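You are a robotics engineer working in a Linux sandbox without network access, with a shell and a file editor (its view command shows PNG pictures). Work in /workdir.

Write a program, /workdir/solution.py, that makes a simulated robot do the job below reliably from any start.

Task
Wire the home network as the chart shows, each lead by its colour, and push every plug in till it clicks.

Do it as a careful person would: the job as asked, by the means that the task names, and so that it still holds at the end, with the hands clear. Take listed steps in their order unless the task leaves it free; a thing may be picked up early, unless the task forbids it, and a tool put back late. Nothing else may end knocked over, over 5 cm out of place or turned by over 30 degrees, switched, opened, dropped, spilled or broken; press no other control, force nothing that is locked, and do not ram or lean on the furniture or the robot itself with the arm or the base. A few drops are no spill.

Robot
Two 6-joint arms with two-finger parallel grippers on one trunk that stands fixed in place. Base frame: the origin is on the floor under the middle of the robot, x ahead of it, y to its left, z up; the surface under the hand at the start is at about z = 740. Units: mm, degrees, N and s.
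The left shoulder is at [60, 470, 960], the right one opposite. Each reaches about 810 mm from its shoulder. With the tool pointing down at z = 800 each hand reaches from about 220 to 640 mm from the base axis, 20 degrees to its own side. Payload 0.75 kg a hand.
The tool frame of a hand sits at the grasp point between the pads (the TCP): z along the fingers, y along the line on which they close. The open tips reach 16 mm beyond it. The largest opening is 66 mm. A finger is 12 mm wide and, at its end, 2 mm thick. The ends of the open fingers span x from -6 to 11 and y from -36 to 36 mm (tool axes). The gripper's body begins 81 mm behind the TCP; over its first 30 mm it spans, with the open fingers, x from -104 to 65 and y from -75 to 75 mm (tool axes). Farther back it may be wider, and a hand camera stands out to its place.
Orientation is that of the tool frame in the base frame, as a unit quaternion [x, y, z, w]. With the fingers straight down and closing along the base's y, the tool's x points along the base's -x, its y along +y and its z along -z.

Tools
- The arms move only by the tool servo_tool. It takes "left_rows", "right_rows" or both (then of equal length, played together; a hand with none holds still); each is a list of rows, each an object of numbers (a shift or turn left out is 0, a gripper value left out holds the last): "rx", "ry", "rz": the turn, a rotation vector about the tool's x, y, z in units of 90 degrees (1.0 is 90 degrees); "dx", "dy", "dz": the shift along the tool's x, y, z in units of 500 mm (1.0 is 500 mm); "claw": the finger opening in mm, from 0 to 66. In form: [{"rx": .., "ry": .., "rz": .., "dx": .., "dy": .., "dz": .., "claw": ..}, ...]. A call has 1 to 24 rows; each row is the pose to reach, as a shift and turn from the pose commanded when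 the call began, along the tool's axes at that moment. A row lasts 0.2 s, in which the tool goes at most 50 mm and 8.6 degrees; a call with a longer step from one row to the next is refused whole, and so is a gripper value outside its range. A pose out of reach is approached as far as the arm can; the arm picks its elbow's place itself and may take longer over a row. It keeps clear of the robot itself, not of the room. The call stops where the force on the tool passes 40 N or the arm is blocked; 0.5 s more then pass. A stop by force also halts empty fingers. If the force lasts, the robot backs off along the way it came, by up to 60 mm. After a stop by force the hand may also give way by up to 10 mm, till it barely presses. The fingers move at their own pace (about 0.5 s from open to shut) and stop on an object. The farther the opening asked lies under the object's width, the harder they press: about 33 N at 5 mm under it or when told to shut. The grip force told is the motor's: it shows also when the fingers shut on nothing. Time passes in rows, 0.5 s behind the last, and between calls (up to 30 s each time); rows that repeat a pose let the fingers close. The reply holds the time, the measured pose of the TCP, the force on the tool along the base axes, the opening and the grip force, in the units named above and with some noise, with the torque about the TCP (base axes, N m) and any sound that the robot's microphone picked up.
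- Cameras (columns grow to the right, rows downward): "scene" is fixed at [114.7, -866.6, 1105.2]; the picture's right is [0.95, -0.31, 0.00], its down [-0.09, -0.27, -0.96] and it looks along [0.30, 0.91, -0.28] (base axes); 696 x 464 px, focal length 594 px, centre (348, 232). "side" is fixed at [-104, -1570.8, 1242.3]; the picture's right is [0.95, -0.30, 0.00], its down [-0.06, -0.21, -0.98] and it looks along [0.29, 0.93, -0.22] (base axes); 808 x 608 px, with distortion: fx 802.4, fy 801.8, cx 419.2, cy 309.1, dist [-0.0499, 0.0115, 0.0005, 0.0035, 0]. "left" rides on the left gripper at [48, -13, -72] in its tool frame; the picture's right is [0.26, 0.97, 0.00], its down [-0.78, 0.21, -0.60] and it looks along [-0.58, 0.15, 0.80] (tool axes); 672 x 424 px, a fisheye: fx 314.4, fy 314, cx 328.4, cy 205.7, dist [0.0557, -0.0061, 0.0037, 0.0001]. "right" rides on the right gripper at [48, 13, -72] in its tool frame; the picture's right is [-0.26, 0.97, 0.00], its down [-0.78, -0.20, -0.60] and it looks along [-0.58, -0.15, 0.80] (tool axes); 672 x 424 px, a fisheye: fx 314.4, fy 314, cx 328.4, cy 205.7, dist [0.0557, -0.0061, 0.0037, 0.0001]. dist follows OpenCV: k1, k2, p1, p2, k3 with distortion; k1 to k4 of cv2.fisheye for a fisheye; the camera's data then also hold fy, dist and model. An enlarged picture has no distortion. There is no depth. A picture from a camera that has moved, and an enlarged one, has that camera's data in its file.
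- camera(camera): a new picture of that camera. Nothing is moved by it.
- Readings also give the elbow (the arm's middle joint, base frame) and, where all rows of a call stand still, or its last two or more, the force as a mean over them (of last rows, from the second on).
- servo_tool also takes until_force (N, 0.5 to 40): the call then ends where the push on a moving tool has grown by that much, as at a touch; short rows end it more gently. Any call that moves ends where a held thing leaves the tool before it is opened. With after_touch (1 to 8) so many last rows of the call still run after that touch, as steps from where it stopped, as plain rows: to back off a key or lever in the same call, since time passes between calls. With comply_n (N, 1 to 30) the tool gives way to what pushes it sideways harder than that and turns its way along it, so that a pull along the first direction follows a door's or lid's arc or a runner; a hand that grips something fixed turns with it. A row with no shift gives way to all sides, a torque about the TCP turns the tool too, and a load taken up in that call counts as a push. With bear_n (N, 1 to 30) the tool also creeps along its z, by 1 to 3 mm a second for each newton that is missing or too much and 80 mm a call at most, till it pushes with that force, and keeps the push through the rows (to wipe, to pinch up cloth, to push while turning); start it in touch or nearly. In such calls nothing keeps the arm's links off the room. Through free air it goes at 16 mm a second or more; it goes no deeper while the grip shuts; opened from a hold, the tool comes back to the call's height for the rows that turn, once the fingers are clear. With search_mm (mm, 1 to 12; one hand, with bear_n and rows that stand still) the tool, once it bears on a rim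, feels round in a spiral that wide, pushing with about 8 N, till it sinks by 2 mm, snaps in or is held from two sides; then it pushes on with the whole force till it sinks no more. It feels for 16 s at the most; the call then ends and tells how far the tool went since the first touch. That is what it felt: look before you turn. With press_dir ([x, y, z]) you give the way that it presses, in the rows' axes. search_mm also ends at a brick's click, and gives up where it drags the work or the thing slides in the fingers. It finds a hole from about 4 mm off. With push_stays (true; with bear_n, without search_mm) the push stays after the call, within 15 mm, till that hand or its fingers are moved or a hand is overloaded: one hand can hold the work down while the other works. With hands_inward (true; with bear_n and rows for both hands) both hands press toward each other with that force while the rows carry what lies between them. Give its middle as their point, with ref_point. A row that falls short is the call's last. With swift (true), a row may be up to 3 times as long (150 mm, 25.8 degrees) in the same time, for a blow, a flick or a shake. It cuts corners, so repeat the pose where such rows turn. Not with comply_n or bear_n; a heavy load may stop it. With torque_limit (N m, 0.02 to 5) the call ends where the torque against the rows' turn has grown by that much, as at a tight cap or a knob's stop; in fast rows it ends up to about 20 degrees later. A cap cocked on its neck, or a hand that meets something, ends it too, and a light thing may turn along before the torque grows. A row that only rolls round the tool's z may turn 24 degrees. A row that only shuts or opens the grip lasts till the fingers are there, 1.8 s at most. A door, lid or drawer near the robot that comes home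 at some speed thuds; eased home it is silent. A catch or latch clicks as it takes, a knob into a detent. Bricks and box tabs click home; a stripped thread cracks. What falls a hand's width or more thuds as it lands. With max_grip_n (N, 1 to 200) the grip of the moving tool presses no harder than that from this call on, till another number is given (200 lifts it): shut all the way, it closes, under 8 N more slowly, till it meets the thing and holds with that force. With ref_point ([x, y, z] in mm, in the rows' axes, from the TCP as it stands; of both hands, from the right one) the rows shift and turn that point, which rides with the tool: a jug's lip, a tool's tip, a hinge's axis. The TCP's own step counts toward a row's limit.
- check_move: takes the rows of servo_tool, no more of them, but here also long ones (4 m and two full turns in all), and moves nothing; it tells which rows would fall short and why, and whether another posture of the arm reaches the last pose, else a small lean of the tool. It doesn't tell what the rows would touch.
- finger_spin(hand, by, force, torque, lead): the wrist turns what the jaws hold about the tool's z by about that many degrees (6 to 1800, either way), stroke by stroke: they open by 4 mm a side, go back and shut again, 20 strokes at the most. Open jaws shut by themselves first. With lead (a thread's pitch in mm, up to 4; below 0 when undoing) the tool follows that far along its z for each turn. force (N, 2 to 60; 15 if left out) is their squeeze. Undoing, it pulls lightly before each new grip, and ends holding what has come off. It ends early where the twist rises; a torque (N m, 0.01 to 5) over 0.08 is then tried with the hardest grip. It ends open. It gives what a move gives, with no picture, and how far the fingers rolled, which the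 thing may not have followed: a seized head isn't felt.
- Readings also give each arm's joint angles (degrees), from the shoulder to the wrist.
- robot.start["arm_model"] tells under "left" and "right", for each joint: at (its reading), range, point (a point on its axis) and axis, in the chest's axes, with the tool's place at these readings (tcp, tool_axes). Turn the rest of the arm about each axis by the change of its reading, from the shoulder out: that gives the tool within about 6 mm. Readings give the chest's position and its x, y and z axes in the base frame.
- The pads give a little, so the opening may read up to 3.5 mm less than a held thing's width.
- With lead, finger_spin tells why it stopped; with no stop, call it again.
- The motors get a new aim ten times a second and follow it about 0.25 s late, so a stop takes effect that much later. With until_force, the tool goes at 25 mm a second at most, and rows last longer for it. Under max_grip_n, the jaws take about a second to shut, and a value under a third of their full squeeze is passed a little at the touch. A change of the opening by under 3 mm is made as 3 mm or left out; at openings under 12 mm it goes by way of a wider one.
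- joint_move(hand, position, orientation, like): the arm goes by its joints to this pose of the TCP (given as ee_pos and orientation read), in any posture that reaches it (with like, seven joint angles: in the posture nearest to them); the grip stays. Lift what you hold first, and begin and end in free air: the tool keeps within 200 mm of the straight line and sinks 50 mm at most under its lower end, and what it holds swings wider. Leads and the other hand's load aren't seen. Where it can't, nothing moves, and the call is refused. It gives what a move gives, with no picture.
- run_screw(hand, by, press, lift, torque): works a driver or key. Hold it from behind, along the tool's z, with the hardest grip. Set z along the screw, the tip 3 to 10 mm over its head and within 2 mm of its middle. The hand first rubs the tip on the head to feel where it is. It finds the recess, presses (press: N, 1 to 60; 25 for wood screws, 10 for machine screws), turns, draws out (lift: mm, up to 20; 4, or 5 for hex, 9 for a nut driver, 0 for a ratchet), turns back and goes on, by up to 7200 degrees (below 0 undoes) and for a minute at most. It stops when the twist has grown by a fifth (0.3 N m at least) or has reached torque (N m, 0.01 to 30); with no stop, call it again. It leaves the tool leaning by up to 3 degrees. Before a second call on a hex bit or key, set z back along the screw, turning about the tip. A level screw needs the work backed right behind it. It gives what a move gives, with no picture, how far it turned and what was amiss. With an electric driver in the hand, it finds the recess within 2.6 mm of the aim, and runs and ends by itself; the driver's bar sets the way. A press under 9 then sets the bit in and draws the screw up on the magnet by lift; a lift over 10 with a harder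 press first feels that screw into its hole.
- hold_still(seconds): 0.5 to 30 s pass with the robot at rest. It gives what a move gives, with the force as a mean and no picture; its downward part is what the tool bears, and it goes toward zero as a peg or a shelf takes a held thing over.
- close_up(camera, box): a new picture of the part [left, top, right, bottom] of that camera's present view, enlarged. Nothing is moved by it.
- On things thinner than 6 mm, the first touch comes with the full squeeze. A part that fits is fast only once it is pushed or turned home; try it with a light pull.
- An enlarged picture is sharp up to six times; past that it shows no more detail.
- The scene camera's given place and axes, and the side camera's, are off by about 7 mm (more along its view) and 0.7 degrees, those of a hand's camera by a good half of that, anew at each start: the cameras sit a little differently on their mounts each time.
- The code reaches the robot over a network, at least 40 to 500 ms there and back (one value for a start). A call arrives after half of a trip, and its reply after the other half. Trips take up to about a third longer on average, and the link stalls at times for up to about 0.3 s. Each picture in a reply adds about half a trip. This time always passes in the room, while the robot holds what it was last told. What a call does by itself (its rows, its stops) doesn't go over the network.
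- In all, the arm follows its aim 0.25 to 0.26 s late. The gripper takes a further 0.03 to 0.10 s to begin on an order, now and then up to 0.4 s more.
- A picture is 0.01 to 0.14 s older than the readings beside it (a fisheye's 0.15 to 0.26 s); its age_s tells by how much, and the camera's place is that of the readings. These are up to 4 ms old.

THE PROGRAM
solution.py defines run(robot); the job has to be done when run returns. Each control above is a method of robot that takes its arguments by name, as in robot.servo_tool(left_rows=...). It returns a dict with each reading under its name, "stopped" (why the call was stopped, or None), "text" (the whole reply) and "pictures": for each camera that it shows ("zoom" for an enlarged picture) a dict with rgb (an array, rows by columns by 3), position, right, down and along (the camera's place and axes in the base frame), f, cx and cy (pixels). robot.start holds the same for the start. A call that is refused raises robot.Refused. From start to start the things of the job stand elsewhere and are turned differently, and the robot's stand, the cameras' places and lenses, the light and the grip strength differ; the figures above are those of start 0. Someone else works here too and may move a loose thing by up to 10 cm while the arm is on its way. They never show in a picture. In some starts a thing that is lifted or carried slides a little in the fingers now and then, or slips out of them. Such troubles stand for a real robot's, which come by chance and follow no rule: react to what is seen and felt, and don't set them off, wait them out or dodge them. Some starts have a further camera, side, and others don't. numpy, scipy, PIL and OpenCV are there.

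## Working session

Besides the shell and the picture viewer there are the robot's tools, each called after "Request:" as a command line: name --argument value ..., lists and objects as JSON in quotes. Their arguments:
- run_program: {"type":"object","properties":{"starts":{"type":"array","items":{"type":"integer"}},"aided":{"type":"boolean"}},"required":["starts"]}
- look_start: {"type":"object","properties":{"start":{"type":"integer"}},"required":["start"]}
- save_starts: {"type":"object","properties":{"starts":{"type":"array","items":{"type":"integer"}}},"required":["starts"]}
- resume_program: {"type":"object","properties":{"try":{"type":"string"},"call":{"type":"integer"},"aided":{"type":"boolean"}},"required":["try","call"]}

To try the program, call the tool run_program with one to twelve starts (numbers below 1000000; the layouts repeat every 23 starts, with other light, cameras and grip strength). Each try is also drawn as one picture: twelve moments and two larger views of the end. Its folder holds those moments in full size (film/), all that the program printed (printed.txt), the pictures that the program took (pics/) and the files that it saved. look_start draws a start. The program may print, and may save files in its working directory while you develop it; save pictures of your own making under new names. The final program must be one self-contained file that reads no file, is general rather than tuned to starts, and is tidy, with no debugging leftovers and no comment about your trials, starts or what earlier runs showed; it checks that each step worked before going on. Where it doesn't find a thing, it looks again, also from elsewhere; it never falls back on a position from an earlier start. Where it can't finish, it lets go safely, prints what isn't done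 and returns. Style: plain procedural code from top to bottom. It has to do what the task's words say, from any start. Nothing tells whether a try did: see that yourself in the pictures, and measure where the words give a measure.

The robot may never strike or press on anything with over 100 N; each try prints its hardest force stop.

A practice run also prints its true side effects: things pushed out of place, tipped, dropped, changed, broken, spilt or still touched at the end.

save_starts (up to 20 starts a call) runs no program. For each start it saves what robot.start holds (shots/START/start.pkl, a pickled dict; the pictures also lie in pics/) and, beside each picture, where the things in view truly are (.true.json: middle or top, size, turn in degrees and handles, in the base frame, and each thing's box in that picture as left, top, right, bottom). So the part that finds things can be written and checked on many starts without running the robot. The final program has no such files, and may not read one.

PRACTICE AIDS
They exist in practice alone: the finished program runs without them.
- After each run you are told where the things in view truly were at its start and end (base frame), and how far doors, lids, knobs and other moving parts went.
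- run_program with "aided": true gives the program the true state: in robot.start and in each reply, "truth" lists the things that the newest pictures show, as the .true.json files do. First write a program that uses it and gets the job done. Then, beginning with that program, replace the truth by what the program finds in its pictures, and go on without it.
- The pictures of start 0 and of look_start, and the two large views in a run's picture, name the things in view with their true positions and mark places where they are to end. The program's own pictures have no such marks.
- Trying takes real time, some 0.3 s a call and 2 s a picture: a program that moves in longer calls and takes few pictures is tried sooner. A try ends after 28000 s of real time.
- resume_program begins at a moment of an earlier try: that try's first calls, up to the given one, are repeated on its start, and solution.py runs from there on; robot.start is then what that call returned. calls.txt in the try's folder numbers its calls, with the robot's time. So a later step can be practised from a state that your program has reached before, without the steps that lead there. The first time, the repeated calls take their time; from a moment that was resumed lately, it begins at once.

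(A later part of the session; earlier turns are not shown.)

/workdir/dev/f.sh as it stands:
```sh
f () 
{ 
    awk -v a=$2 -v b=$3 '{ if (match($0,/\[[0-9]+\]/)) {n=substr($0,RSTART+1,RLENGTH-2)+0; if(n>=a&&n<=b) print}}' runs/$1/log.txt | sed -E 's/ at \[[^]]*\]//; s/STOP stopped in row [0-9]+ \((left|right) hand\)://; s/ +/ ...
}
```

```bash
cd /workdir && cat src/h_plan.py src/i_run.py
```

```text
# The plan is made on a table of lead ends: row k holds x, y and heading of the plug that belongs in socket k, and
# the last row the white lead's fixed end. over[a, b] tells whether lead a lies on lead b. An end is moved to one of
# the SPOTS or, as the place after the last spot, into its socket. The search handles many states at once.
CORD_LENGTH = 363.0
HOMES = np.array([[-BODY_FRONT, y, 0] for y in SOCKETS[:, 1]] + [[-BOOT_END - 5, 360, 0]])
SPOTS = np.array([[x, y, 0] for y in range(-460, 301, 20) for x in (-60, -85, -110, -135)], float)
SPOTS_PER_BAND = 12
HEADINGS = np.arange(-60, 61, 15)
IN_SOCKET = len(SPOTS)
TABLE_EDGE = 240.0
MOVE_COST, HOOK_COST = 1.5, 6.0
BEAM = 500


def pose_at(end):
    return turn(Z * end[2]), np.r_[end[:2], BODY_HALF]


def as_complex(places):
    return (places[..., 0] + 1j * places[..., 1]).astype(np.complex64)


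def lead_path(end, other):
    """About where a lead with these two ends lies."""
    plugs = np.stack([end, other], -2)
    back = -np.exp(1j * np.radians(plugs[..., 2]))
    boot = as_complex(plugs) - BOOT_END * back
    handle = boot + 0.573 * np.sqrt(np.maximum(CORD_LENGTH ** 2 - abs(np.diff(boot)) ** 2, 0)) * back
    t = np.linspace(0, 1, 22)
    cord = boot @ [(1 - t) ** 3, t ** 3] + handle @ [3 * t * (1 - t) ** 2, 3 * t * t * (1 - t)]
    return np.concatenate([as_complex(plugs)[..., :1], cord, as_complex(plugs)[..., 1:]], -1).astype(np.complex64)


def traced(path, points):
    """A lead's path, bent onto the points of the table where the lead is seen."""
    if len(points) < 20:
        return path
    orders = np.arange(1, 6)
    bends = np.pad(np.sin(np.pi * np.linspace(0, 1, len(path) - 2)[:, None] * orders), ((1, 1), (0, 0)))
    shares = np.r_[np.full(len(points), len(path) / len(points)), np.ones(len(path))]
    bent = path
    for reach in np.geomspace(200, 20, 16):
        apart = abs(points[:, None] - bent)
        rows, targets = np.r_[apart.argmin(1), np.arange(len(path))], np.r_[points, points[apart.argmin(0)]]
        weighted = bends[rows].T * shares / (1 + (abs(targets - bent[rows]) / reach) ** 2)
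        bent = path + bends @ np.linalg.solve(weighted @ bends[rows] + np.diag(orders ** 4) * (reach / 300) ** 2,
                                              weighted @ (targets - path[rows]))
    return bent.astype(np.complex64)


def distances(places, paths):
    """From each place to each lead's path."""
    nearest = np.inf
    for points in np.moveaxis(paths, -1, 0):
        nearest = np.minimum(nearest, abs(places[..., None] - points[..., None, :]))
    return nearest


def enclosed(places, paths):
    """Whether each place lies inside each lead's loop, whose open side reaches up to the row."""
    x, y, points = places.real[..., None], places.imag[..., None], np.moveaxis(paths, -1, 0)[..., None, :]
    inside = False
        inside ^= ((a.imag > y) != (b.imag > y)) & ((a.real + b.real) / 2 < x)
    return inside


def clutter(apart, lead):
    """What it costs to grip a plug of a lead, at these distances from all leads."""
    own = np.arange(len(COLOURS)) == np.asarray(lead)[..., None]
    return 3 * np.exp(-(np.where(own, np.inf, apart).min(-1) / 26) ** 2)


def misfit(job, socket, place, other):
    """What it costs that an end at place comes too near to crossing its lead's other end, or too far from it."""
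    d = as_complex(place - other)
    excess = [(65 - d.imag * job["side"][socket]) / 20, (abs(d) - 250) / 35, (abs(d.real) - 100) / 25]
    return (np.maximum(excess, 0) ** 2).sum(0)


def natural_heading(job, socket, place, other):
    """How a loose end at place is turned outward by its cord."""
    d, side = as_complex(place - other), job["side"][socket]
    return np.clip(0.23 * (abs(d) - 120) - 0.5 * np.degrees(np.arctan2(d.real, abs(d.imag))), -15, 60) * side


def tangle(job, states, socket, inside):
    """What it costs to carry an end to each place while other leads lie on its own: across them, it hooks them.

    inside tells for each state, place and lead whether the place is enclosed by the lead.
    """
    own, y = job["lead"][socket], states["ends"][:, None, :, 1]
    crossed = inside != enclosed(as_complex(states["ends"][:, socket, None]), states["paths"])
    passed = (job["places"][socket, :, 1, None] - y) * (y - y[..., socket, None]) > 0
    return (((0.5 + HOOK_COST * crossed) * states["over"][:, None, :, own]).sum(2)
            + 0.2 * HOOK_COST * (passed & states["over"][:, None, job["lead"], own]).sum(2))


def pick(states, rows):
    return {key: value[rows] for key, value in states.items()}


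def after_moves(job, states, socket, place, cost):
    """Change each state by its move. The plugs that the moved lead is laid on become harder to grip."""
    rows, other, own = np.arange(len(socket)), job["mate"][socket], job["lead"][socket]
    ends, over = states["ends"], states["over"]
    ends[rows, socket] = job["places"][socket, place]
    states["place"][rows, socket], states["weight"][rows, socket], states["askew"][rows, socket] = place, 1, 0
    for a, b in ((socket, other), (other, socket)):
        loose = states["place"][rows, a] != IN_SOCKET
        ends[rows, a, 2] = natural_heading(job, a, ends[rows, a], ends[rows, b]) * loose
        states["reach"][rows, a] = job["lift"][a, states["place"][rows, a], states["place"][rows, b]]
    states["paths"][rows, own] = path = lead_path(ends[rows, socket], ends[rows, other])
    laid_on = (distances(as_complex(ends), path[:, None])[..., 0] < 35) & (job["lead"] != own[:, None])
    states["weight"] = np.maximum(states["weight"], 1.5 * laid_on)
    apart = distances(path, states["paths"]).min(1)
    apart[rows, own] = np.inf
    over[rows, :, own] &= apart < 28
    over[rows, own] = over[rows, own] & (apart < 28) | (apart < 16) & ~over[rows, :, own]
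    return dict(states, cost=states["cost"] + cost, moves=np.hstack([states["moves"], np.c_[socket, place]]))


def work_left(job, states):
    """A guess at the cost of finishing. It also notes how far each plug is covered."""
    mate, lead, ends, paths = job["mate"], job["lead"], as_complex(states["ends"]), states["paths"]
    loose = states["place"] != IN_SOCKET
    states["covered"] = clutter(distances(ends, paths), lead) * states["weight"]
    crossed = enclosed(ends, paths) != enclosed(as_complex(HOMES), paths[..., [0, 12, -1]])
    movable = np.stack([loose[:, lead == k].any(1) for k in range(len(COLOURS))], 1)[:, None]
    in_way = (crossed * states["over"][:, :, lead].swapaxes(1, 2) * np.where(movable, 1.3, 1.3 * HOOK_COST)).sum(2)
    alone = (states["reach"] + job["finishing"][np.arange(len(mate)), states["place"][:, mate]]).min(2)
    alone = np.minimum(alone, alone[:, mate]) / (1 + loose[:, mate])
    return np.where(loose, alone + 0.7 * states["covered"] + in_way, 0).sum(1)


def moves_to_try(job, states, delays):
    """Each loose end into its socket, or onto the best spot in each band of the table: state, socket, place, cost."""
    apart, moves = distances(as_complex(SPOTS), states["paths"]), []
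    inside = enclosed(as_complex(np.vstack([SPOTS, HOMES])), states["paths"])
    for k, places in enumerate(job["places"][:-1]):
        end, other = states["ends"][:, k, None], states["ends"][:, job["mate"][k], None]
        other_place = states["place"][:, job["mate"][k]]
        cost = (states["reach"][:, k, None] + job["lay"][k]).min(2) + states["covered"][:, k, None] + delays[k]
        cost[:, :-1] += clutter(apart, job["lead"][k]) + job["visits"][k]
        cost[:, -1] += states["askew"][:, k]
        wrong = misfit(job, k, places, other)
        wrong[other_place == IN_SOCKET, -1] = 0
        lies_well = states["askew"][:, k] + states["reach"][:, k].min(1) < 1
        needless = (abs(as_complex(places - end)) < 35) & lies_well[:, None]
        hooks = tangle(job, states, k, inside[:, np.r_[:IN_SOCKET, IN_SOCKET + k]])
        cost += MOVE_COST + wrong + hooks + 3 * needless
        cost[states["place"][:, k] == IN_SOCKET] = np.inf
        merit = cost + job["left"][k][:, other_place].T
        best = merit[:, :-1].reshape(len(cost), -1, SPOTS_PER_BAND).argmin(2) + np.arange(0, IN_SOCKET, SPOTS_PER_BAND)
        best = np.c_[best, np.full(len(cost), IN_SOCKET)]
        merit = np.take_along_axis(merit - np.minimum(hooks, hooks[:, -1:]), best, 1)
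        rows, bands = np.nonzero(merit < np.minimum(merit.min(1, keepdims=True) + 3.5, 60))
        moves.append((rows, np.full(len(rows), k), best[rows, bands], cost[rows, best[rows, bands]]))
    return [np.concatenate(column) for column in zip(*moves)]


def plan_moves(job, state, delays):
    """The moves (socket, place) of the cheapest way to finish that a beam search finds.

    delays holds for each socket what it costs in addition to move its plug first.
    """
    beam = {key: np.array([value]) for key, value in state.items()}
    work_left(job, beam)
    best_cost, best_moves = np.inf, []
    for depth in range(24):
        rows, socket, place, cost = moves_to_try(job, beam, np.zeros(len(delays)) if depth else delays)
        if not len(rows):
            break
        states = after_moves(job, pick(beam, rows), socket, place, cost)
        left = work_left(job, states)
        order = np.argsort(states["cost"] + left)
        done = order[left[order] == 0]
        if len(done) and states["cost"][done[0]] < best_cost:
            best_cost, best_moves = states["cost"][done[0]], states["moves"][done[0]]
        elif depth == 0:
            best_moves = states["moves"][order[0]]
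        order = order[(states["cost"] + left)[order] < best_cost]
        kinds = np.c_[states["place"] // 10, states["over"].reshape(len(rows), -1)].astype(np.uint8)[order]
        if not len(order):
            break
        beam = pick(states, order[np.sort(np.unique(kinds, axis=0, return_index=True)[1])[:BEAM]])
    return np.reshape(best_moves, (-1, 2)).astype(int)


def reach_cost(hand, plug_pose, pitch, backward=False):
    tool = chain(level(plug_pose), grip_pose(BEST_GRIP, pitch, backward))
    return strain(hand, tool) + 0.3 * strain(hand, hover_pose(tool))


def socket_cost(hand, socket, pitch):
    return 1.5 * strain(hand, chain(seated(socket), grip_pose(BEST_GRIP, pitch))) + abs(pitch - 25) / 60


def reach_costs(hands):
    """For each of the HEADINGS, each spot and each hand, how awkward it is to grip a plug there."""
    costs = np.array([[[min(reach_cost(hand, pose_at(spot + yaw * Z), pitch) for pitch in PITCHES) for hand in hands]
                       for spot in SPOTS] for yaw in HEADINGS])
    costs = np.minimum(costs, costs[len(HEADINGS) // 2] + 8)
    return gaussian_filter1d(np.minimum(costs, 99), 0.6, axis=0, mode="nearest")


def add_lead_costs(job, hands):
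    """Work out what it costs to lift an end, to lay it, and to finish its lead were that alone on the table.

    lift: by an end, its place, the other end's place and the hand. lay: by an end, its place and the hand.
    left: by an end, its place and the other's place. finishing: by the gripped end, the other's place and the hand.
    """
    places, costs, count = job["places"], reach_costs(hands), IN_SOCKET + 1
    job["lift"] = lift = np.full((len(HOMES), count, count, 2), np.inf)
    job["lay"] = lay = np.zeros((len(HOMES), count, 2))
    job["left"] = left = np.zeros((len(HOMES), count, count))
    job["finishing"] = finishing = np.full((len(HOMES), count, 2), 30.0)
    overhang = np.maximum(0, TABLE_EDGE + 170 + hands[0]["shift"][0] - SPOTS[:, :1])
    for k in range(len(SOCKETS)):
        yaw = natural_heading(job, k, SPOTS[:, None], places[job["mate"][k]])
        lift[k, :-1] = costs[abs(yaw[..., None] - HEADINGS).argmin(2), np.arange(IN_SOCKET)[:, None]]
        lay[k, :-1] = costs[len(HEADINGS) // 2 + job["side"][k]] + overhang / 100 + 0.15 * (SPOTS[:, :1] > -80)
        lay[k, -1] = [socket_cost(hand, k, seat_pitch(hand, k)) for hand in hands]
    for k in list(range(len(SOCKETS))) * 5:
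        other = job["mate"][k]
        left[k] = np.minimum(lift[k] + finishing[k], (lift[other] + finishing[other]).swapaxes(0, 1)).min(2)
        total = left[k] + misfit(job, k, places[k][:, None], places[other])
        left[k, -1, -1] = total[-1, -1] = 0
        finishing[k] = np.minimum(MOVE_COST + (total[..., None] + lay[k][:, None]).min(0), 30)


def make_job(hands, wiring):
    """All that is kept from step to step; its lists have an entry for each socket."""
    count = len(SOCKETS)
    mate, lead = np.zeros(len(HOMES), int), np.zeros(len(HOMES), int)
    for number, colour in enumerate(COLOURS):
        pair = (wiring[colour] + [count])[:2]
        mate[pair], lead[pair] = pair[::-1], number
    job = {"wiring": wiring, "mate": mate, "lead": lead, "side": np.sign(HOMES[:, 1] - HOMES[mate, 1]).astype(int),
           "places": np.array([np.vstack([SPOTS, home]) for home in HOMES]), "ends": HOMES.copy(), "filled": [],
           "visits": np.zeros((count, len(SPOTS))), "failures": [0] * count, "misses": [0] * count,
           "snags": [0] * count, "drags": [0] * count, "doubtful": [False] * count}
    add_lead_costs(job, hands)
    return job


# The job as a whole: look, choose the next move, make it, and check.
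MOST_STEPS, MOST_FAILURES, MOST_DRAGS = 70, 22, 6


def is_plug(found):
    return found["score"] > 0.5 and found["share"] > 0.3 and found["score"] + found["share"] > 1.1


def findings(view, located):
    """What a view shows: where the leads lie, and the loose plugs, each with how sure it is and what a grip costs."""
    plugs = [f for colour in COLOURS for f in find_plugs(view, colour) if is_plug(f)]
    for f in plugs:
        distance = np.linalg.norm(f["pose"][1] - view["camera"][1])
        f.update(camera=view["camera"], merit=f["score"] + f["share"] + 0.3 * located - distance / 600,
                 grip_cost=choose_grip(view, f)[0])
    return {"pic": view["pic"], "camera": view["camera"], "plugs": plugs, "leads": lead_pixels(view)}


def survey(hands, filled, closely):
    """Look over the table from above. Gives the findings of each view."""
    places = [(290, 40, 1000, 3), (300, 170, 1000, -12), (290, 310, 1000, 0)]
    if closely:
        places += [(330, 90, 920, 5), (270, 180, 930, -8), (370, 260, 920, 0), (340, 420, 940, 0), (260, 430, 960, -8)]
    views = []
    for hand in hands:
        for pose in (lookout(hand, *place) for place in places):
            if np.isfinite(strain(hand, pose)):
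                travel(hand, pose, FREE_HEIGHT, 15, 45)
                pics, located = look(hand, filled, least=60)
                views.append(findings(hand_view(hand, pics[0]), located))
        park(hand)
    return views


def loose_plugs(views, colour):
    """The plugs of a colour that lie on the table, the surest first."""
    found = [f for view in views for f in view["plugs"] if f["colour"] == colour]
    plugs = []
    for f in sorted(found, key=lambda f: -f["merit"]):
        if all(np.linalg.norm(f["pose"][1] - g["pose"][1]) > (16 if f["camera"] is g["camera"] else 35) for g in plugs):
            plugs.append(f)
    return plugs


def check_seat(hands, job, socket):
    """Make sure that a socket's plug is home: push it again where it stands out. False where it is gone."""
    hand = min(hands, key=lambda hand: socket_cost(hand, socket, seat_pitch(hand, socket)))
    colour = next(colour for colour, sockets in job["wiring"].items() if socket in sockets)
    park(hands[hand is hands[0]])
    pose = view_seat(hand, socket, colour, job["filled"])
    for _ in range(2):
        if pose is not None and not is_home(pose):
            push_again(hand, socket, colour, pose)
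            pose = view_seat(hand, socket, colour, job["filled"])
    if pose is None:
        job["filled"].remove(socket)
    job["doubtful"][socket] = pose is not None and not is_home(pose)
    return pose is not None


def take_stock(hands, job, closely):
    """Find the loose plugs and give each its socket, so that no lead crosses itself."""
    views = survey(hands, job["filled"], closely)
    plugs, ends = {}, job["ends"]
    for colour, sockets in job["wiring"].items():
        found = loose_plugs(views, colour)
        if sum(f["score"] + f["share"] > 1.5 for f in found) > len(set(sockets) - set(job["filled"])):
            for socket in set(sockets) & set(job["filled"]):
                check_seat(hands, job, socket)
            for hand in hands:
                park(hand)
        free = [socket for socket in sockets if socket not in job["filled"]]
        found = sorted(found[:len(free)], key=lambda f: -f["pose"][1][1])
        if len(found) == 1:
            free.sort(key=lambda socket: np.linalg.norm(ends[socket, :2] - found[0]["pose"][1][:2]))
        for socket, plug in zip(free, found):
            plugs[socket] = plug
            ends[socket] = *plug["pose"][1][:2], heading(plug["pose"])
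    ends[job["filled"]] = HOMES[job["filled"]]
    return plugs, views


def lead_paths(job, views):
    """Where each lead lies."""
    grid = np.stack(np.broadcast_arrays(np.arange(-300.0, -25, 3)[:, None], np.arange(-600.0, 500, 3)[None], 5.0), -1)
    shown = np.zeros((len(COLOURS),) + grid.shape[:2], bool)
    for view in views:
        uv, near = project(view["pic"], view["camera"], grid), abs(grid[..., 1] - view["camera"][1][1]) < 200
        shown |= [near & (sample(lead.astype(np.uint8), uv, cv2.INTER_NEAREST, 0) > 0) for lead in view["leads"]]
    first = [job["wiring"][colour][0] for colour in COLOURS]
    paths = lead_path(job["ends"][first], job["ends"][job["mate"][first]])
    return np.array([traced(path, as_complex(grid[cells])) for path, cells in zip(paths, shown)])


def ways_to_grip(hands, pose):
    """The ways (cost, hand, pitch, backward) in which a plug at this pose can be gripped."""
    ways = [(reach_cost(hand, pose, pitch, backward) + backward + abs(pitch - 22) / 50, hand, pitch, backward)
            for hand in hands for pitch in (-10, 0, 10) + PITCHES for backward in (False, True)]
    return [way for way in ways if np.isfinite(way[0])]


def way_to_socket(ways, socket, failures):
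    """The best of the ways for plugging in; after a failure, one with another pitch."""
    liked = PITCHES[(1 + 2 * failures) % len(PITCHES)]
    ways = [(cost + socket_cost(hand, socket, pitch) + abs(pitch - liked) / 15 * (failures > 0), hand, pitch, backward)
            for cost, hand, pitch, backward in ways if pitch in PITCHES and not backward]
    return min(ways, key=lambda way: way[0], default=(np.inf, None, 0, False))


def way_to_spot(ways, spot, yaw):
    """The best of the ways for laying a plug on a spot, turned by about yaw; and the pose in which it then lies."""
    options = []
    for off in (0, -20, 20, -45, 45, -80, 80, -120, 120):
        pose = pose_at([*spot[:2], yaw + off])
        for cost, hand, *grip in ways:
            options.append(((cost + reach_cost(hand, pose, *grip) + abs(off) / 30, hand, *grip), pose))
    return min(options, key=lambda option: option[0][0], default=((np.inf, None, 0, False), None))


def present_state(hands, job, plugs):
    """The state that the plan starts from.

    weight scales what a plug's cover costs to what the views show around it; askew is what it costs in addition to
    take it from where it lies straight to its socket.
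    """
    ends, count = job["ends"], len(HOMES)
    place = abs(as_complex(ends[:, None] - SPOTS)).argmin(1)
    place[job["filled"] + [-1]] = IN_SOCKET
    reach = np.where(place[:, None] == IN_SOCKET, np.inf, np.full((count, 2), 3.0))
    weight, askew = np.ones(count), np.zeros(count)
    covered = clutter(distances(as_complex(ends), job["paths"]), job["lead"])
    for k, plug in plugs.items():
        ways = ways_to_grip(hands, plug["pose"])
        reach[k] = [min([way[0] for way in ways if way[1] is hand] + [20]) for hand in hands]
        askew[k] = np.clip(way_to_socket(ways, k, 0)[0] - (reach[k] + job["lay"][k][-1]).min(), 0, 20)
        weight[k] = min(0.4 + 0.7 * plug["grip_cost"] / (covered[k] + 0.3), 3)
    return {"ends": ends, "place": place, "over": job["over"], "paths": job["paths"], "reach": reach,
            "weight": weight, "askew": askew, "cost": 0.0, "moves": np.zeros(0, int)}


def choose_move(hands, job, plugs, views):
    """The socket whose plug is moved next and the spot where it is laid (None for the socket itself), if any."""
    job["paths"], job["over"] = lead_paths(job, views), layering(views)
    delays = [min(0.7 * failures, 1.4) if k in plugs else np.inf for k, failures in enumerate(job["failures"])]
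    moves = plan_moves(job, present_state(hands, job, plugs), delays)
    if not len(moves):
        return None
    socket, place = moves[0].tolist()
    return socket, None if place == IN_SOCKET else SPOTS[place]


def cord_run(job, socket):
    """A lead's path from one of its plugs on, and the length along it."""
    path = job["paths"][job["lead"][socket]][::1 if socket < job["mate"][socket] else -1]
    return path, np.r_[0, np.cumsum(abs(np.diff(path)))]


def trapped_plug(job, socket, spot):
    """Whether a plug has to be drawn out before this move: its socket, and up to what length its cord is held down."""
    ends, over, lead, mate = job["ends"], job["over"], job["lead"][socket], job["mate"][socket]
    places = np.array([ends[socket], HOMES[socket] if spot is None else spot, ends[mate]])
    here, there, other = enclosed(as_complex(places), job["paths"])
    wound = over[:, lead] & over[lead] & (here == other)
    for end, above in ((socket, wound | over[:, lead] & (here != there)), (mate, wound)):
        path, length = cord_run(job, end)
        under = ((distances(path, job["paths"]) < 14) & above).any(1) & (length < 220)
        if under.any() and end not in job["filled"] + [len(SOCKETS)] and job["drags"][end] < MOST_DRAGS:
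            return end, length[under].max()
    overhung = ends[socket, 0] > -38 and any(abs(ends[socket, 1] - SOCKETS[k, 1]) < 32 for k in job["filled"])
    return (socket, 0) if job["misses"][socket] > 1 or overhung and job["drags"][socket] < MOST_DRAGS else None


def drag_back(hands, job, socket, buried):
    """Draw a plug out by its cord, gripping that beyond the length that lies buried. True where it was drawn."""
    (path, length), lead, mate, options = cord_run(job, socket), job["lead"][socket], job["mate"][socket], []
    on_table = path.real > TABLE_EDGE + 10 + hands[0]["shift"][0]
    for k in np.flatnonzero((length > max(45, buried + 15)) & (length < buried + 130) & on_table):
        ahead = np.angle(path[k - 1] - path[k + 1], deg=True)
        pose = pose_at([path[k].real, path[k].imag, ahead])
        ways = ways_to_grip(hands, pose)
        for off in (0, -35, 35, -60, 60):
            pull = -70 * turn(Z * (ahead + off))[:, 0] + min(12 + 0.8 * buried, 0.7 * length[k]) * Z
            crowded = clutter(distances(path[k] + np.array([0, as_complex(pull)]), job["paths"]), lead) @ [2, 0.5]
            dislike = crowded + abs(off) / 60 + length[k] / 60 + pull[0] / 70
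            slack = length[-1] - length[k] - np.linalg.norm(pose[1] + pull - np.r_[job["ends"][mate, :2], SOCKET_Z])
            if pull[0] < 0 and (slack > 5 or mate not in job["filled"] + [len(SOCKETS)]):
                drawn = pose[0], pose[1] + pull
                options += [(dislike + cost + reach_cost(hand, drawn, *grip), hand, pose, *grip, pull)
                            for cost, hand, *grip in ways]
    cost, hand, *how = min(options, key=lambda option: option[0], default=(np.inf, None))
    job["drags"][socket] += 1 if np.isfinite(cost) else MOST_DRAGS / 2
    job["misses"][socket] = 0
    return np.isfinite(cost) and pull_cord(hand, COLOURS[lead], *how, job["filled"])


def lay_aside(hand, job, socket, way, origin, within):
    """Lay the held plug on the clearest place within these distances of origin that keeps its lead in shape.

    It stays on its side of the leads that lie on its own, and out of the loop of one that it touches.
    """
    offsets = np.array([[a, b, 0] for a in (-1, -0.5, 0, 0.5, 1) for b in (-1, -0.5, 0, 0.5, 1)])
    places, lead = np.r_[origin[:2], 0] + within * offsets, job["lead"][socket]
    places[:, 0] = np.minimum(places[:, 0], SPOTS[:, 0].max())
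    costs = clutter(distances(as_complex(places), job["paths"]), lead) + np.linalg.norm(offsets, axis=1) / 3
    costs += misfit(job, socket, places, job["ends"][job["mate"][socket]]) / 4
    costs += [min(reach_cost(hand, pose_at([*place[:2], origin[2]]), *way[2:]), 20) for place in places]
    lay = as_complex(job["ends"][socket, None])
    touched = (distances(lay, job["paths"]) < 16) & (np.arange(len(COLOURS)) != lead)
    wrong = enclosed(as_complex(places), job["paths"]) != enclosed(lay, job["paths"]) & ~touched
    costs += 2.5 * (wrong & (touched | job["over"][:, lead])).sum(1)
    put_down(hand, pose_at([*places[costs.argmin(), :2], origin[2]]), min(tool_pose(hand)[1][2], CARRY_HEIGHT))


def move_plug(hands, job, plug, socket, spot):
    """Take a plug to its socket, or to a spot on the table. True where it got there."""
    ways, origin = ways_to_grip(hands, plug["pose"]), job["ends"][socket].copy()
    if spot is None:
        way = way_to_socket(ways, socket, job["failures"][socket])
    else:
        way, pose = way_to_spot(ways, spot, 0.7 * natural_heading(job, socket, spot, job["ends"][job["mate"][socket]]))
        job["visits"][socket] += 0.2 + np.exp(-(abs(as_complex(SPOTS - spot)) / 40) ** 2)
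    cost, hand, pitch, backward = way
    job["misses"][socket] += 1
    if not np.isfinite(cost):
        return False
    if spot is None:
        scout(hand, socket, pitch, job["filled"])
    if not pick_up(hand, plug, pitch, backward, job["filled"]):
        return False
    if carries_cord(hand) and job["snags"][socket] < 4:
        job["snags"][socket] += 1
        lay_aside(hand, job, socket, way, origin + 20 * X, (10, 45, 0))
        return False
    job["misses"][socket] = 0
    if spot is not None:
        done = put_down(hand, pose, CARRY_HEIGHT)
        job["ends"][socket] = spot if done else origin
    else:
        done = insert(hand, socket, job["filled"])
        if done:
            job["filled"].append(socket)
            let_go(hand, 32, -18 * X)
            return hand["clicked"] or check_seat(hands, job, socket)
        if np.linalg.norm(held_pose(hand)[1] - SOCKETS[socket]) < 95:
            origin = HOMES[socket] - 70 * X
    if not done and hand["gap"] > 3:
        lay_aside(hand, job, socket, way, origin, (30, 30, 0))
    return done


def clear_hands(hands):
    """Lower and release whatever is still held, and park both hands."""
    for hand in hands:
        if hand["held"] is not None and hand["gap"] > 3:
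            place = held_pose(hand)[1]
            if nudge(hand, X * min(0, SPOTS[:, 0].max() - place[0]), pace=10):
                nudge(hand, Z * (BODY_HALF + 5 - place[2]), pace=10)
        if hand["held"] is not None or hand["gap"] < 18:
            let_go(hand, 28, np.zeros(3))
        park(hand)


def work_step(hands, job):
    """Look, then move one plug; or, once all are in, check them. True when nothing is left to do."""
    empty = [socket for socket in range(len(SOCKETS)) if socket not in job["filled"]]
    if not empty:
        return all([check_seat(hands, job, socket) for socket in range(len(SOCKETS))])
    plugs, views = take_stock(hands, job, False)
    if sum(plug["score"] + plug["share"] > 1.3 for plug in plugs.values()) + len(job["filled"]) < len(SOCKETS):
        plugs, views = take_stock(hands, job, True)
    move = choose_move(hands, job, plugs, views)
    if move is None:
        socket = min(empty, key=lambda socket: job["drags"][socket])
        job["filled"].append(socket)
        job["failures"][socket] += 2
        if not check_seat(hands, job, socket):
            clear_hands(hands)
            drag_back(hands, job, socket, 0)
    elif trapped_plug(job, *move):
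        drag_back(hands, job, *trapped_plug(job, *move))
    elif not move_plug(hands, job, plugs[move[0]], *move):
        job["failures"][move[0]] += 1
    return False


def run(robot):
    hands = [make_hand(robot, "right"), make_hand(robot, "left")]
    if not find_row(hands):
        print("Not done: the devices were not found, so nothing is plugged in.")
        return
    wiring = read_chart(hands)
    if wiring is None:
        print("Not done: the chart could not be read, so nothing is plugged in.")
        return
    job = make_job(hands, wiring)
    finished = False
    for step in range(MOST_STEPS + 1):
        try:
            clear_hands(hands)
            if finished or step == MOST_STEPS or sum(job["failures"]) > MOST_FAILURES:
                break
            finished = work_step(hands, job)
        except robot.Refused as refusal:
            print("A step was refused:", refusal)
    for socket, name in enumerate(SOCKET_NAMES):
        if socket not in job["filled"]:
            print("Not done: no plug is in", name)
        elif job["doubtful"][socket]:
            print("Not done: the plug still stands out of", name)
```

```bash
cd /workdir && source dev/f.sh; f 038_start2042 20 135 170 | head -120
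```

```text
 [20] . l d [ 4.4 -275.3 -1.3] F [-2.5 4.1 -2.1] gap 66.0 
 [21] . l d [-33.4 -5. -7.3] F [ 2.7 -5.2 0.4] gap 66.0 
 [22] look pic 6 left True (116, 0.85) [-475.5 -95.3 -740.5] [ 1.9 -3.1 -5.4]
 [23] . l d [ 7.1 137.6 2.8] F [ 2.2 -2.5 1. ] gap 66.0 
 [24] look pic 7 left True (106, 0.83) [-474.2 -93.7 -740.8] [ 1.8 -3.3 -5. ]
 [25] . l d [ 2.8 139.8 0.2] F [ 2. -1.6 1.7] gap 66.0 
 [26] look pic 8 left True (79, 0.89) [-474.8 -91.3 -739.9] [ 2.3 -3.3 -4.7]
[26] stock False filled [] missing 
[26] plug wB white@[-49.7 227. 7.6] h-5 1.13 0.87 
[26] plug yB yellow@[-66.8 8.3 7.6] h2 1.09 0.91 
[26] plug yA yellow@[ -57.3 -102.1 7.6] h3 1.07 0.92 
[26] plug bB blue@[-121.6 -291.6 7.6] h15 1.19 1.0 
[26] plug bA blue@[ -90.7 -397.1 7.6] h17 1.18 0.96 
[26] plug gB green@[-101.5 73.1 7.5] h-10 1.17 1.0 
[26] plug gA green@[-106.9 -33.5 7.5] h-11 1.18 1.0 
[26] plug rB red@[-106.5 -138.6 7.5] h-9 1.15 1.0 
[26] plug rA red@[-119.6 -248.7 7.6] h-8 1.17 1.0 
[26] plan wB! gA(-60,-180) gB(-60,-40) yB! bA(-85,-360) gB(-135,-80) yA! gB! gA(-60,-220) rB! bB(-85,-100) bA! bB![1.3] rA! gA! | over g/y
 [26] > scout left 0 20 
 [27] . l d [161.9 27.6 -95.5] F [ 0.2 -0.2 1.2] gap 66.0 
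 [28] . l d [11.9 -3. 2.2] F [-2.4 0.9 -0.1] gap 66.0 
 [29] . l d [ 2.9 -3.7 -44.8] F [ 0.1 -0.6 0.7] gap 66.0 
 [31] look pic 9 left True (115, 0.82) [-476.2 -92. -738.8] [ 2.3 -2.8 -7.1]
 [31] < scout None
 [31] > pick_up left white@[-49.7 227. 7.6] h-5 20 False 
 [32] . l d [ 0.8 -0.7 45. ] F [ 0.2 -0.9 -2.5] gap 66.0 
 [33] . l d [ -3.1 -12. 10.5] F [-0.1 -0.5 -2.9] gap 66.0 
 [34] . l d [ -1.2 -2.7 -45.7] F [ 0.4 -0.6 2.1] gap 66.0 
 [35] . l d [ -5.8 6.1 -11.2] F [0.9 0.6 1.5] gap 66.0 
 [37] look pic 11 left True (92, 0.84) [-476.5 -92.8 -738.5] [ 2.2 -2.6 -7.2]
 [37] < hover_over white@[-49.7 227.7 8.2] h-4
 [37] grip [0.00,[-3.0, 1.5, 30.0]]
 [38] . l d [0. 0. 0.] F [ 1. -0.3 0.6] gap 30.0 
 [39] . l d [ 22.4 2.4 -33.6] F [-1.5 0.9 1.3] gap 30.0 
 [40] . l d [ 6.5 -2.9 1.6] F [-1.2 -0.3 0.3] gap 30.0 
 [41] . l d [-0.8 -2.1 1.2] F [-0.9 1. 1. ] gap 30.0 
 [42] . l d [-1.1 -1. 1.3] F [-0.5 1.2 1.9] gap 30.0 
 [44] . l d [ -1.6 1.2 -21.6] F [ 1.3 -0.9 1.1] gap 30.0 
 [45] . l d [-0. 0. -3.8] F [-1.8 1. 4.9] gap 30.0 
 [45] > unload left
 [45] < unload None
 [46] . l d [0. 0. 0.] F [1.1 1.7 3.8] gap 13.8 
 [46] < close_on True
 [47] . l d [ 0.6 -0.4 36. ] nose [-32.7 226.3 34.6] [ 0.4 0.4 -3.6] F [ 1.6 -0.2 -2.2] gap 13.8 
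 [47] < pick_up True
 [48] held True <[-53.6 227.7 34.7] [ 0.4 0.7 -3.8]> 
 [48] < carries_cord False
 [48] > insert left 0 
 [49] . l d [ 0.2 -0.2 34.3] nose [-35.1 227.6 66.4] [ 0.7 1.1 -4.1] F [-0.3 -0.8 -2.1] gap 13.8 
 [50] . l d [-10.9 9.3 -5.9] nose [-42.3 236.3 63.9] [-0.5 -0.5 -0.5] F [ 2.6 -1.1 -1.7] gap 13.8 
 [52] look pic 15 left True (69, 0.93) [-476. -92.3 -738.8] [ 2.1 -2.7 -7.1]
 [52] held True <[-63. 236.2 63.5] [-0.5 -0. -0.6]> 
 [52] < fit_to_insert True
 [53] . l d [ 29.2 4. -30.3] nose [-14.9 243. 37.7] [-0.7 -0.5 0.2] F [-3.7 1.6 0.1] gap 13.8 
 [54] . l d [ 2. -3. -4.6] nose [-12. 240.7 33.8] [-0.6 -0.4 0.3] F [-3.2 0.7 0.4] gap 13.8 
 [56] look pic 17 left True (35, 0.64) [-476.2 -92.9 -734.8] [ 1.8 -3.1 -7.3]
 [56] held True <[-33.1 239.8 37.7] [-0.9 -0.9 0.2]> 
 [56] < fit_to_insert True
 [56] > enter left 0 0
 [57] . l d [ 5.5 0.6 -2.6] nose [ -7.5 240.1 33.9] [-0.8 -1. 0. ] F [-2.1 1.1 0.4] gap 13.8 
 [58] . l d [ 4. 0.4 -0.2] nose [ -4.6 240.9 33.8] [-0.8 -0.9 0. ] F [-3.1 0.2 0.9] gap 13.8 
 [59] . l d [ 1.9 -0.1 -0.1] nose [ -2.6 242. 33.4] [-0.9 -0.9 0.2] F [-2.2 0.6 1. ] gap 13.8 
 [60] . l d [ 0.1 -0.9 0.1] nose [ -2.6 241.4 34.1] [-0.9 -0.9 0.2] F [-2.5 1.1 1.8] gap 13.8 
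 [61] . l d [ 0.1 -0.4 -0.3] nose [ -1.9 239.7 33.4] [-0.8 -0.9 0. ] F [-2.4 0.6 0.3] gap 13.8 
 [62] . l d [-0.5 0.7 0.1] nose [ -1.2 240.5 32.5] [-0.9 -0.9 0.2] F [-2.1 0.8 -0.1] gap 13.8 
 [63] . l d [-1.2 0.2 0.7] nose [ -3.4 241.1 33.6] [-0.9 -0.9 0.2] F [-3. 1. -0.2] gap 13.8 
 [64] . l d [ 8.4 -0.1 -0.1] nose [ -0.8 240.6 31.3] [-0.4 -0.1 -0.2] F [-9.4 1.1 2.7] gap 13.8 
 [65] . l d [ 5.7 -0. -0.1] nose [ -0.9 239.9 27.5] [-0.1 0.8 -0.3] F [-14.8 1.9 4.4] gap 13.8 
 [65] < enter False
 [65] > unload left
 [66] . l d [-9. -1.5 -4.6] nose [ -0.9 240.1 27.1] [-0.3 0.1 0.5] F [-6.7 0.9 2.9] gap 13.8 
 [66] < unload None
 [67] . l d [-22. -0. -0.1] nose [-17.8 240.6 23.8] [-0.3 -0.1 0.6] F [ 3.6 -1.2 -2.2] gap 13.8 
 [68] . l d [ 4.8 -0.5 9.3] nose [-15.1 238.6 39.7] [-0.1 -0.7 -0.5] F [-3.2 1.3 0.8] gap 13.8 
 [69] . l d [ 2.3 1.1 -6.4] nose [-13.4 239.2 32.7] [-0.2 -0.8 -0.5] F [-1.7 1.2 1.1] gap 13.8 
 [71] look pic 19 left False (23, 0.56) [-476.2 -92.9 -734.8] [ 1.8 -3.1 -7.3]
 [71] held True <[-34.5 239.4 32.6] [-0.3 -1.1 -0.3]> 
 [71] < fit_to_insert True
 [71] > enter left 0 1
 [72] . l d [6.8 1.6 0.8] nose [ -5.8 241.8 33.9] [-0.2 -1. -0.3] F [-2.8 0.5 1. ] gap 13.8 
 [73] . l d [ 2.6 -0.1 0.3] nose [ -4.1 241.8 33.3] [-0.2 -1. -0.3] F [-2.5 1.3 1. ] gap 13.8 
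 [74] . l d [ 1.5 -0.1 0.7] nose [ -1.8 241.9 33.6] [-0.2 -1. -0.3] F [-2.7 0.6 1. ] gap 13.8 
 [75] . l d [-0.6 -0.2 0.5] nose [ -3.5 242.3 34.4] [-0.2 -1. -0.3] F [-2.3 0.8 0.4] gap 13.8 
 [76] . l d [ 8.5 -0. -0.1] nose [ -1. 242. 31.6] [ 0.2 -0.2 -0.3] F [-11.2 1.4 2.6] gap 13.8 
 [77] . l d [ 6. -0. -0.1] nose [ -1. 241.2 27.6] [ 0.6 0.7 -0.6] F [-15.8 1.1 4.5] gap 13.8 
 [77] < enter False
 [77] > unload left
 [78] . l d [-9.8 -2.7 -4.9] nose [ -1.1 241.1 26.7] [ 0.2 -0. 0.4] F [-8.1 2.3 3.3] gap 13.8 
 [79] . l d [-3.2 0.6 -1.5] nose [ -0.7 240.6 26.3] [ 0. -0.5 -0. ] F [-3.9 1.1 2.4] gap 13.8 
 [79] < unload None
 [80] . l d [-22. -0. -0.] nose [-20.7 240.2 22.7] [ 0.3 -0.5 0. ] F [ 2.7 -1.7 -1.7] gap 13.8 
 [81] . l d [ 7.8 -0. 10.5] nose [-15.1 237.4 39.2] [-0.5 -0.8 -0.4] F [-3.7 0.7 0.1] gap 13.8 
 [82] . l d [ 2.2 2.4 -5.9] nose [-13.4 241.5 32.7] [-0.5 -0.8 -0.4] F [-1.8 0.3 1.4] gap 13.8 
 [84] look pic 21 left False (23, 0.56) [-476.2 -92.9 -734.8] [ 1.8 -3.1 -7.3]
 [84] held True <[-34.4 241.6 32.5] [-0.5 -1.1 -0.3]> 
 [84] < fit_to_insert True
 [84] > enter left 0 2
 [85] . l d [ 6.7 -1.1 1. ] nose [ -7.3 239.8 33.1] [-0.5 -1.1 -0.3] F [-2.1 0.4 0.2] gap 13.8 
 [86] . l d [3.9 0.1 0.9] nose [ -2.5 241.3 34.1] [-0.5 -1.1 -0.3] F [-2.4 1.2 0.1] gap 13.8 
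 [87] . l d [ 0. -1. 0.3] nose [ -3.2 240.4 34.7] [-0.5 -1.1 -0.3] F [-2.7 0.5 0.9] gap 13.8 
 [88] . l d [ 8.2 0. -0.1] nose [ -0.4 239.7 33.4] [-0.2 -0.3 -0.2] F [-14.5 2.5 9.4] gap 13.8 
 [89] . l d [ 5.4 -0. -0.1] nose [ 0.6 239.2 29.6] [ 0.2 0.4 -0.4] F [-15.9 3.9 7.2] gap 13.8 
 [90] . l d [0. 0. 0.] nose [ 5.3 239.6 29.2] [1.1 0.3 0.2] F [-1.4 -0.3 -1.4] gap 13.8 {'bear_n': 10, 'search_mm': 4} ['the left tool went since the first touch: [4.8, -
 [90] < enter False
 [90] > unload left
 [90] < unload None
 [91] . l d [-27.3 0. -0.1] nose [-17.5 239.6 32.2] [1.3 0.1 0.1] F [ 2.4 -1.5 -0.8] gap 13.8 
 [92] . l d [-2.5 0.8 0.7] nose [-22.9 237.3 40. ] [-0.3 -1. -0.6] F [-2.7 0.8 -0.4] gap 13.8 
 [93] . l d [ 3.1 2.4 -6.6] nose [-19.2 239.3 32.4] [-0.3 -0.8 -0.6] F [-2.1 1.5 0. ] gap 13.8 
 [95] look pic 23 left False (26, 0.72) [-476.2 -92.9 -734.8] [ 1.8 -3.1 -7.3]
 [95] held True <[-44. 239.4 30.6] [-0.3 20.5 -0.2]> 
 [95] < fit_to_insert True
 [96] . l d [4.4 0.5 4. ] nose [-12.8 241.9 34.3] [ 0. -0.3 0. ] F [-2.4 0.3 0.5] gap 13.8 
 [97] . l d [-0.2 -1.9 -1.2] nose [-13.8 240.2 32.2] [ 0. -0.1 0.4] F [-2.6 1.3 0.9] gap 13.8 
 [97] > enter left 0 3
 [98] . l d [7. 1.7 0.8] nose [ -6.4 242.7 32.5] [-0. -0.2 0.4] F [-1.9 0.6 0.9] gap 13.8 
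 [99] . l d [ 3. -0. 0.7] nose [ -3.6 242.6 32.6] [-0. -0.2 0.4] F [-2.2 0.7 1.6] gap 13.8 
 [100] . l d [1. 0.1 0.6] nose [ -2.9 243.4 33.4] [-0. -0.2 0.4] F [-1.9 0.7 0.8] gap 13.8 
 [101] . l d [ 0.3 -0.5 0.1] nose [ -2.6 243.3 33.6] [ 0. -0.1 0.3] F [-2. 0.8 0.8] gap 13.8 
 [102] . l d [ 7.6 -0. 0. ] nose [ 5. 242.4 32.8] [ 0. -0.1 0.3] F [-1. 0.5 2.1] gap 13.8 
```

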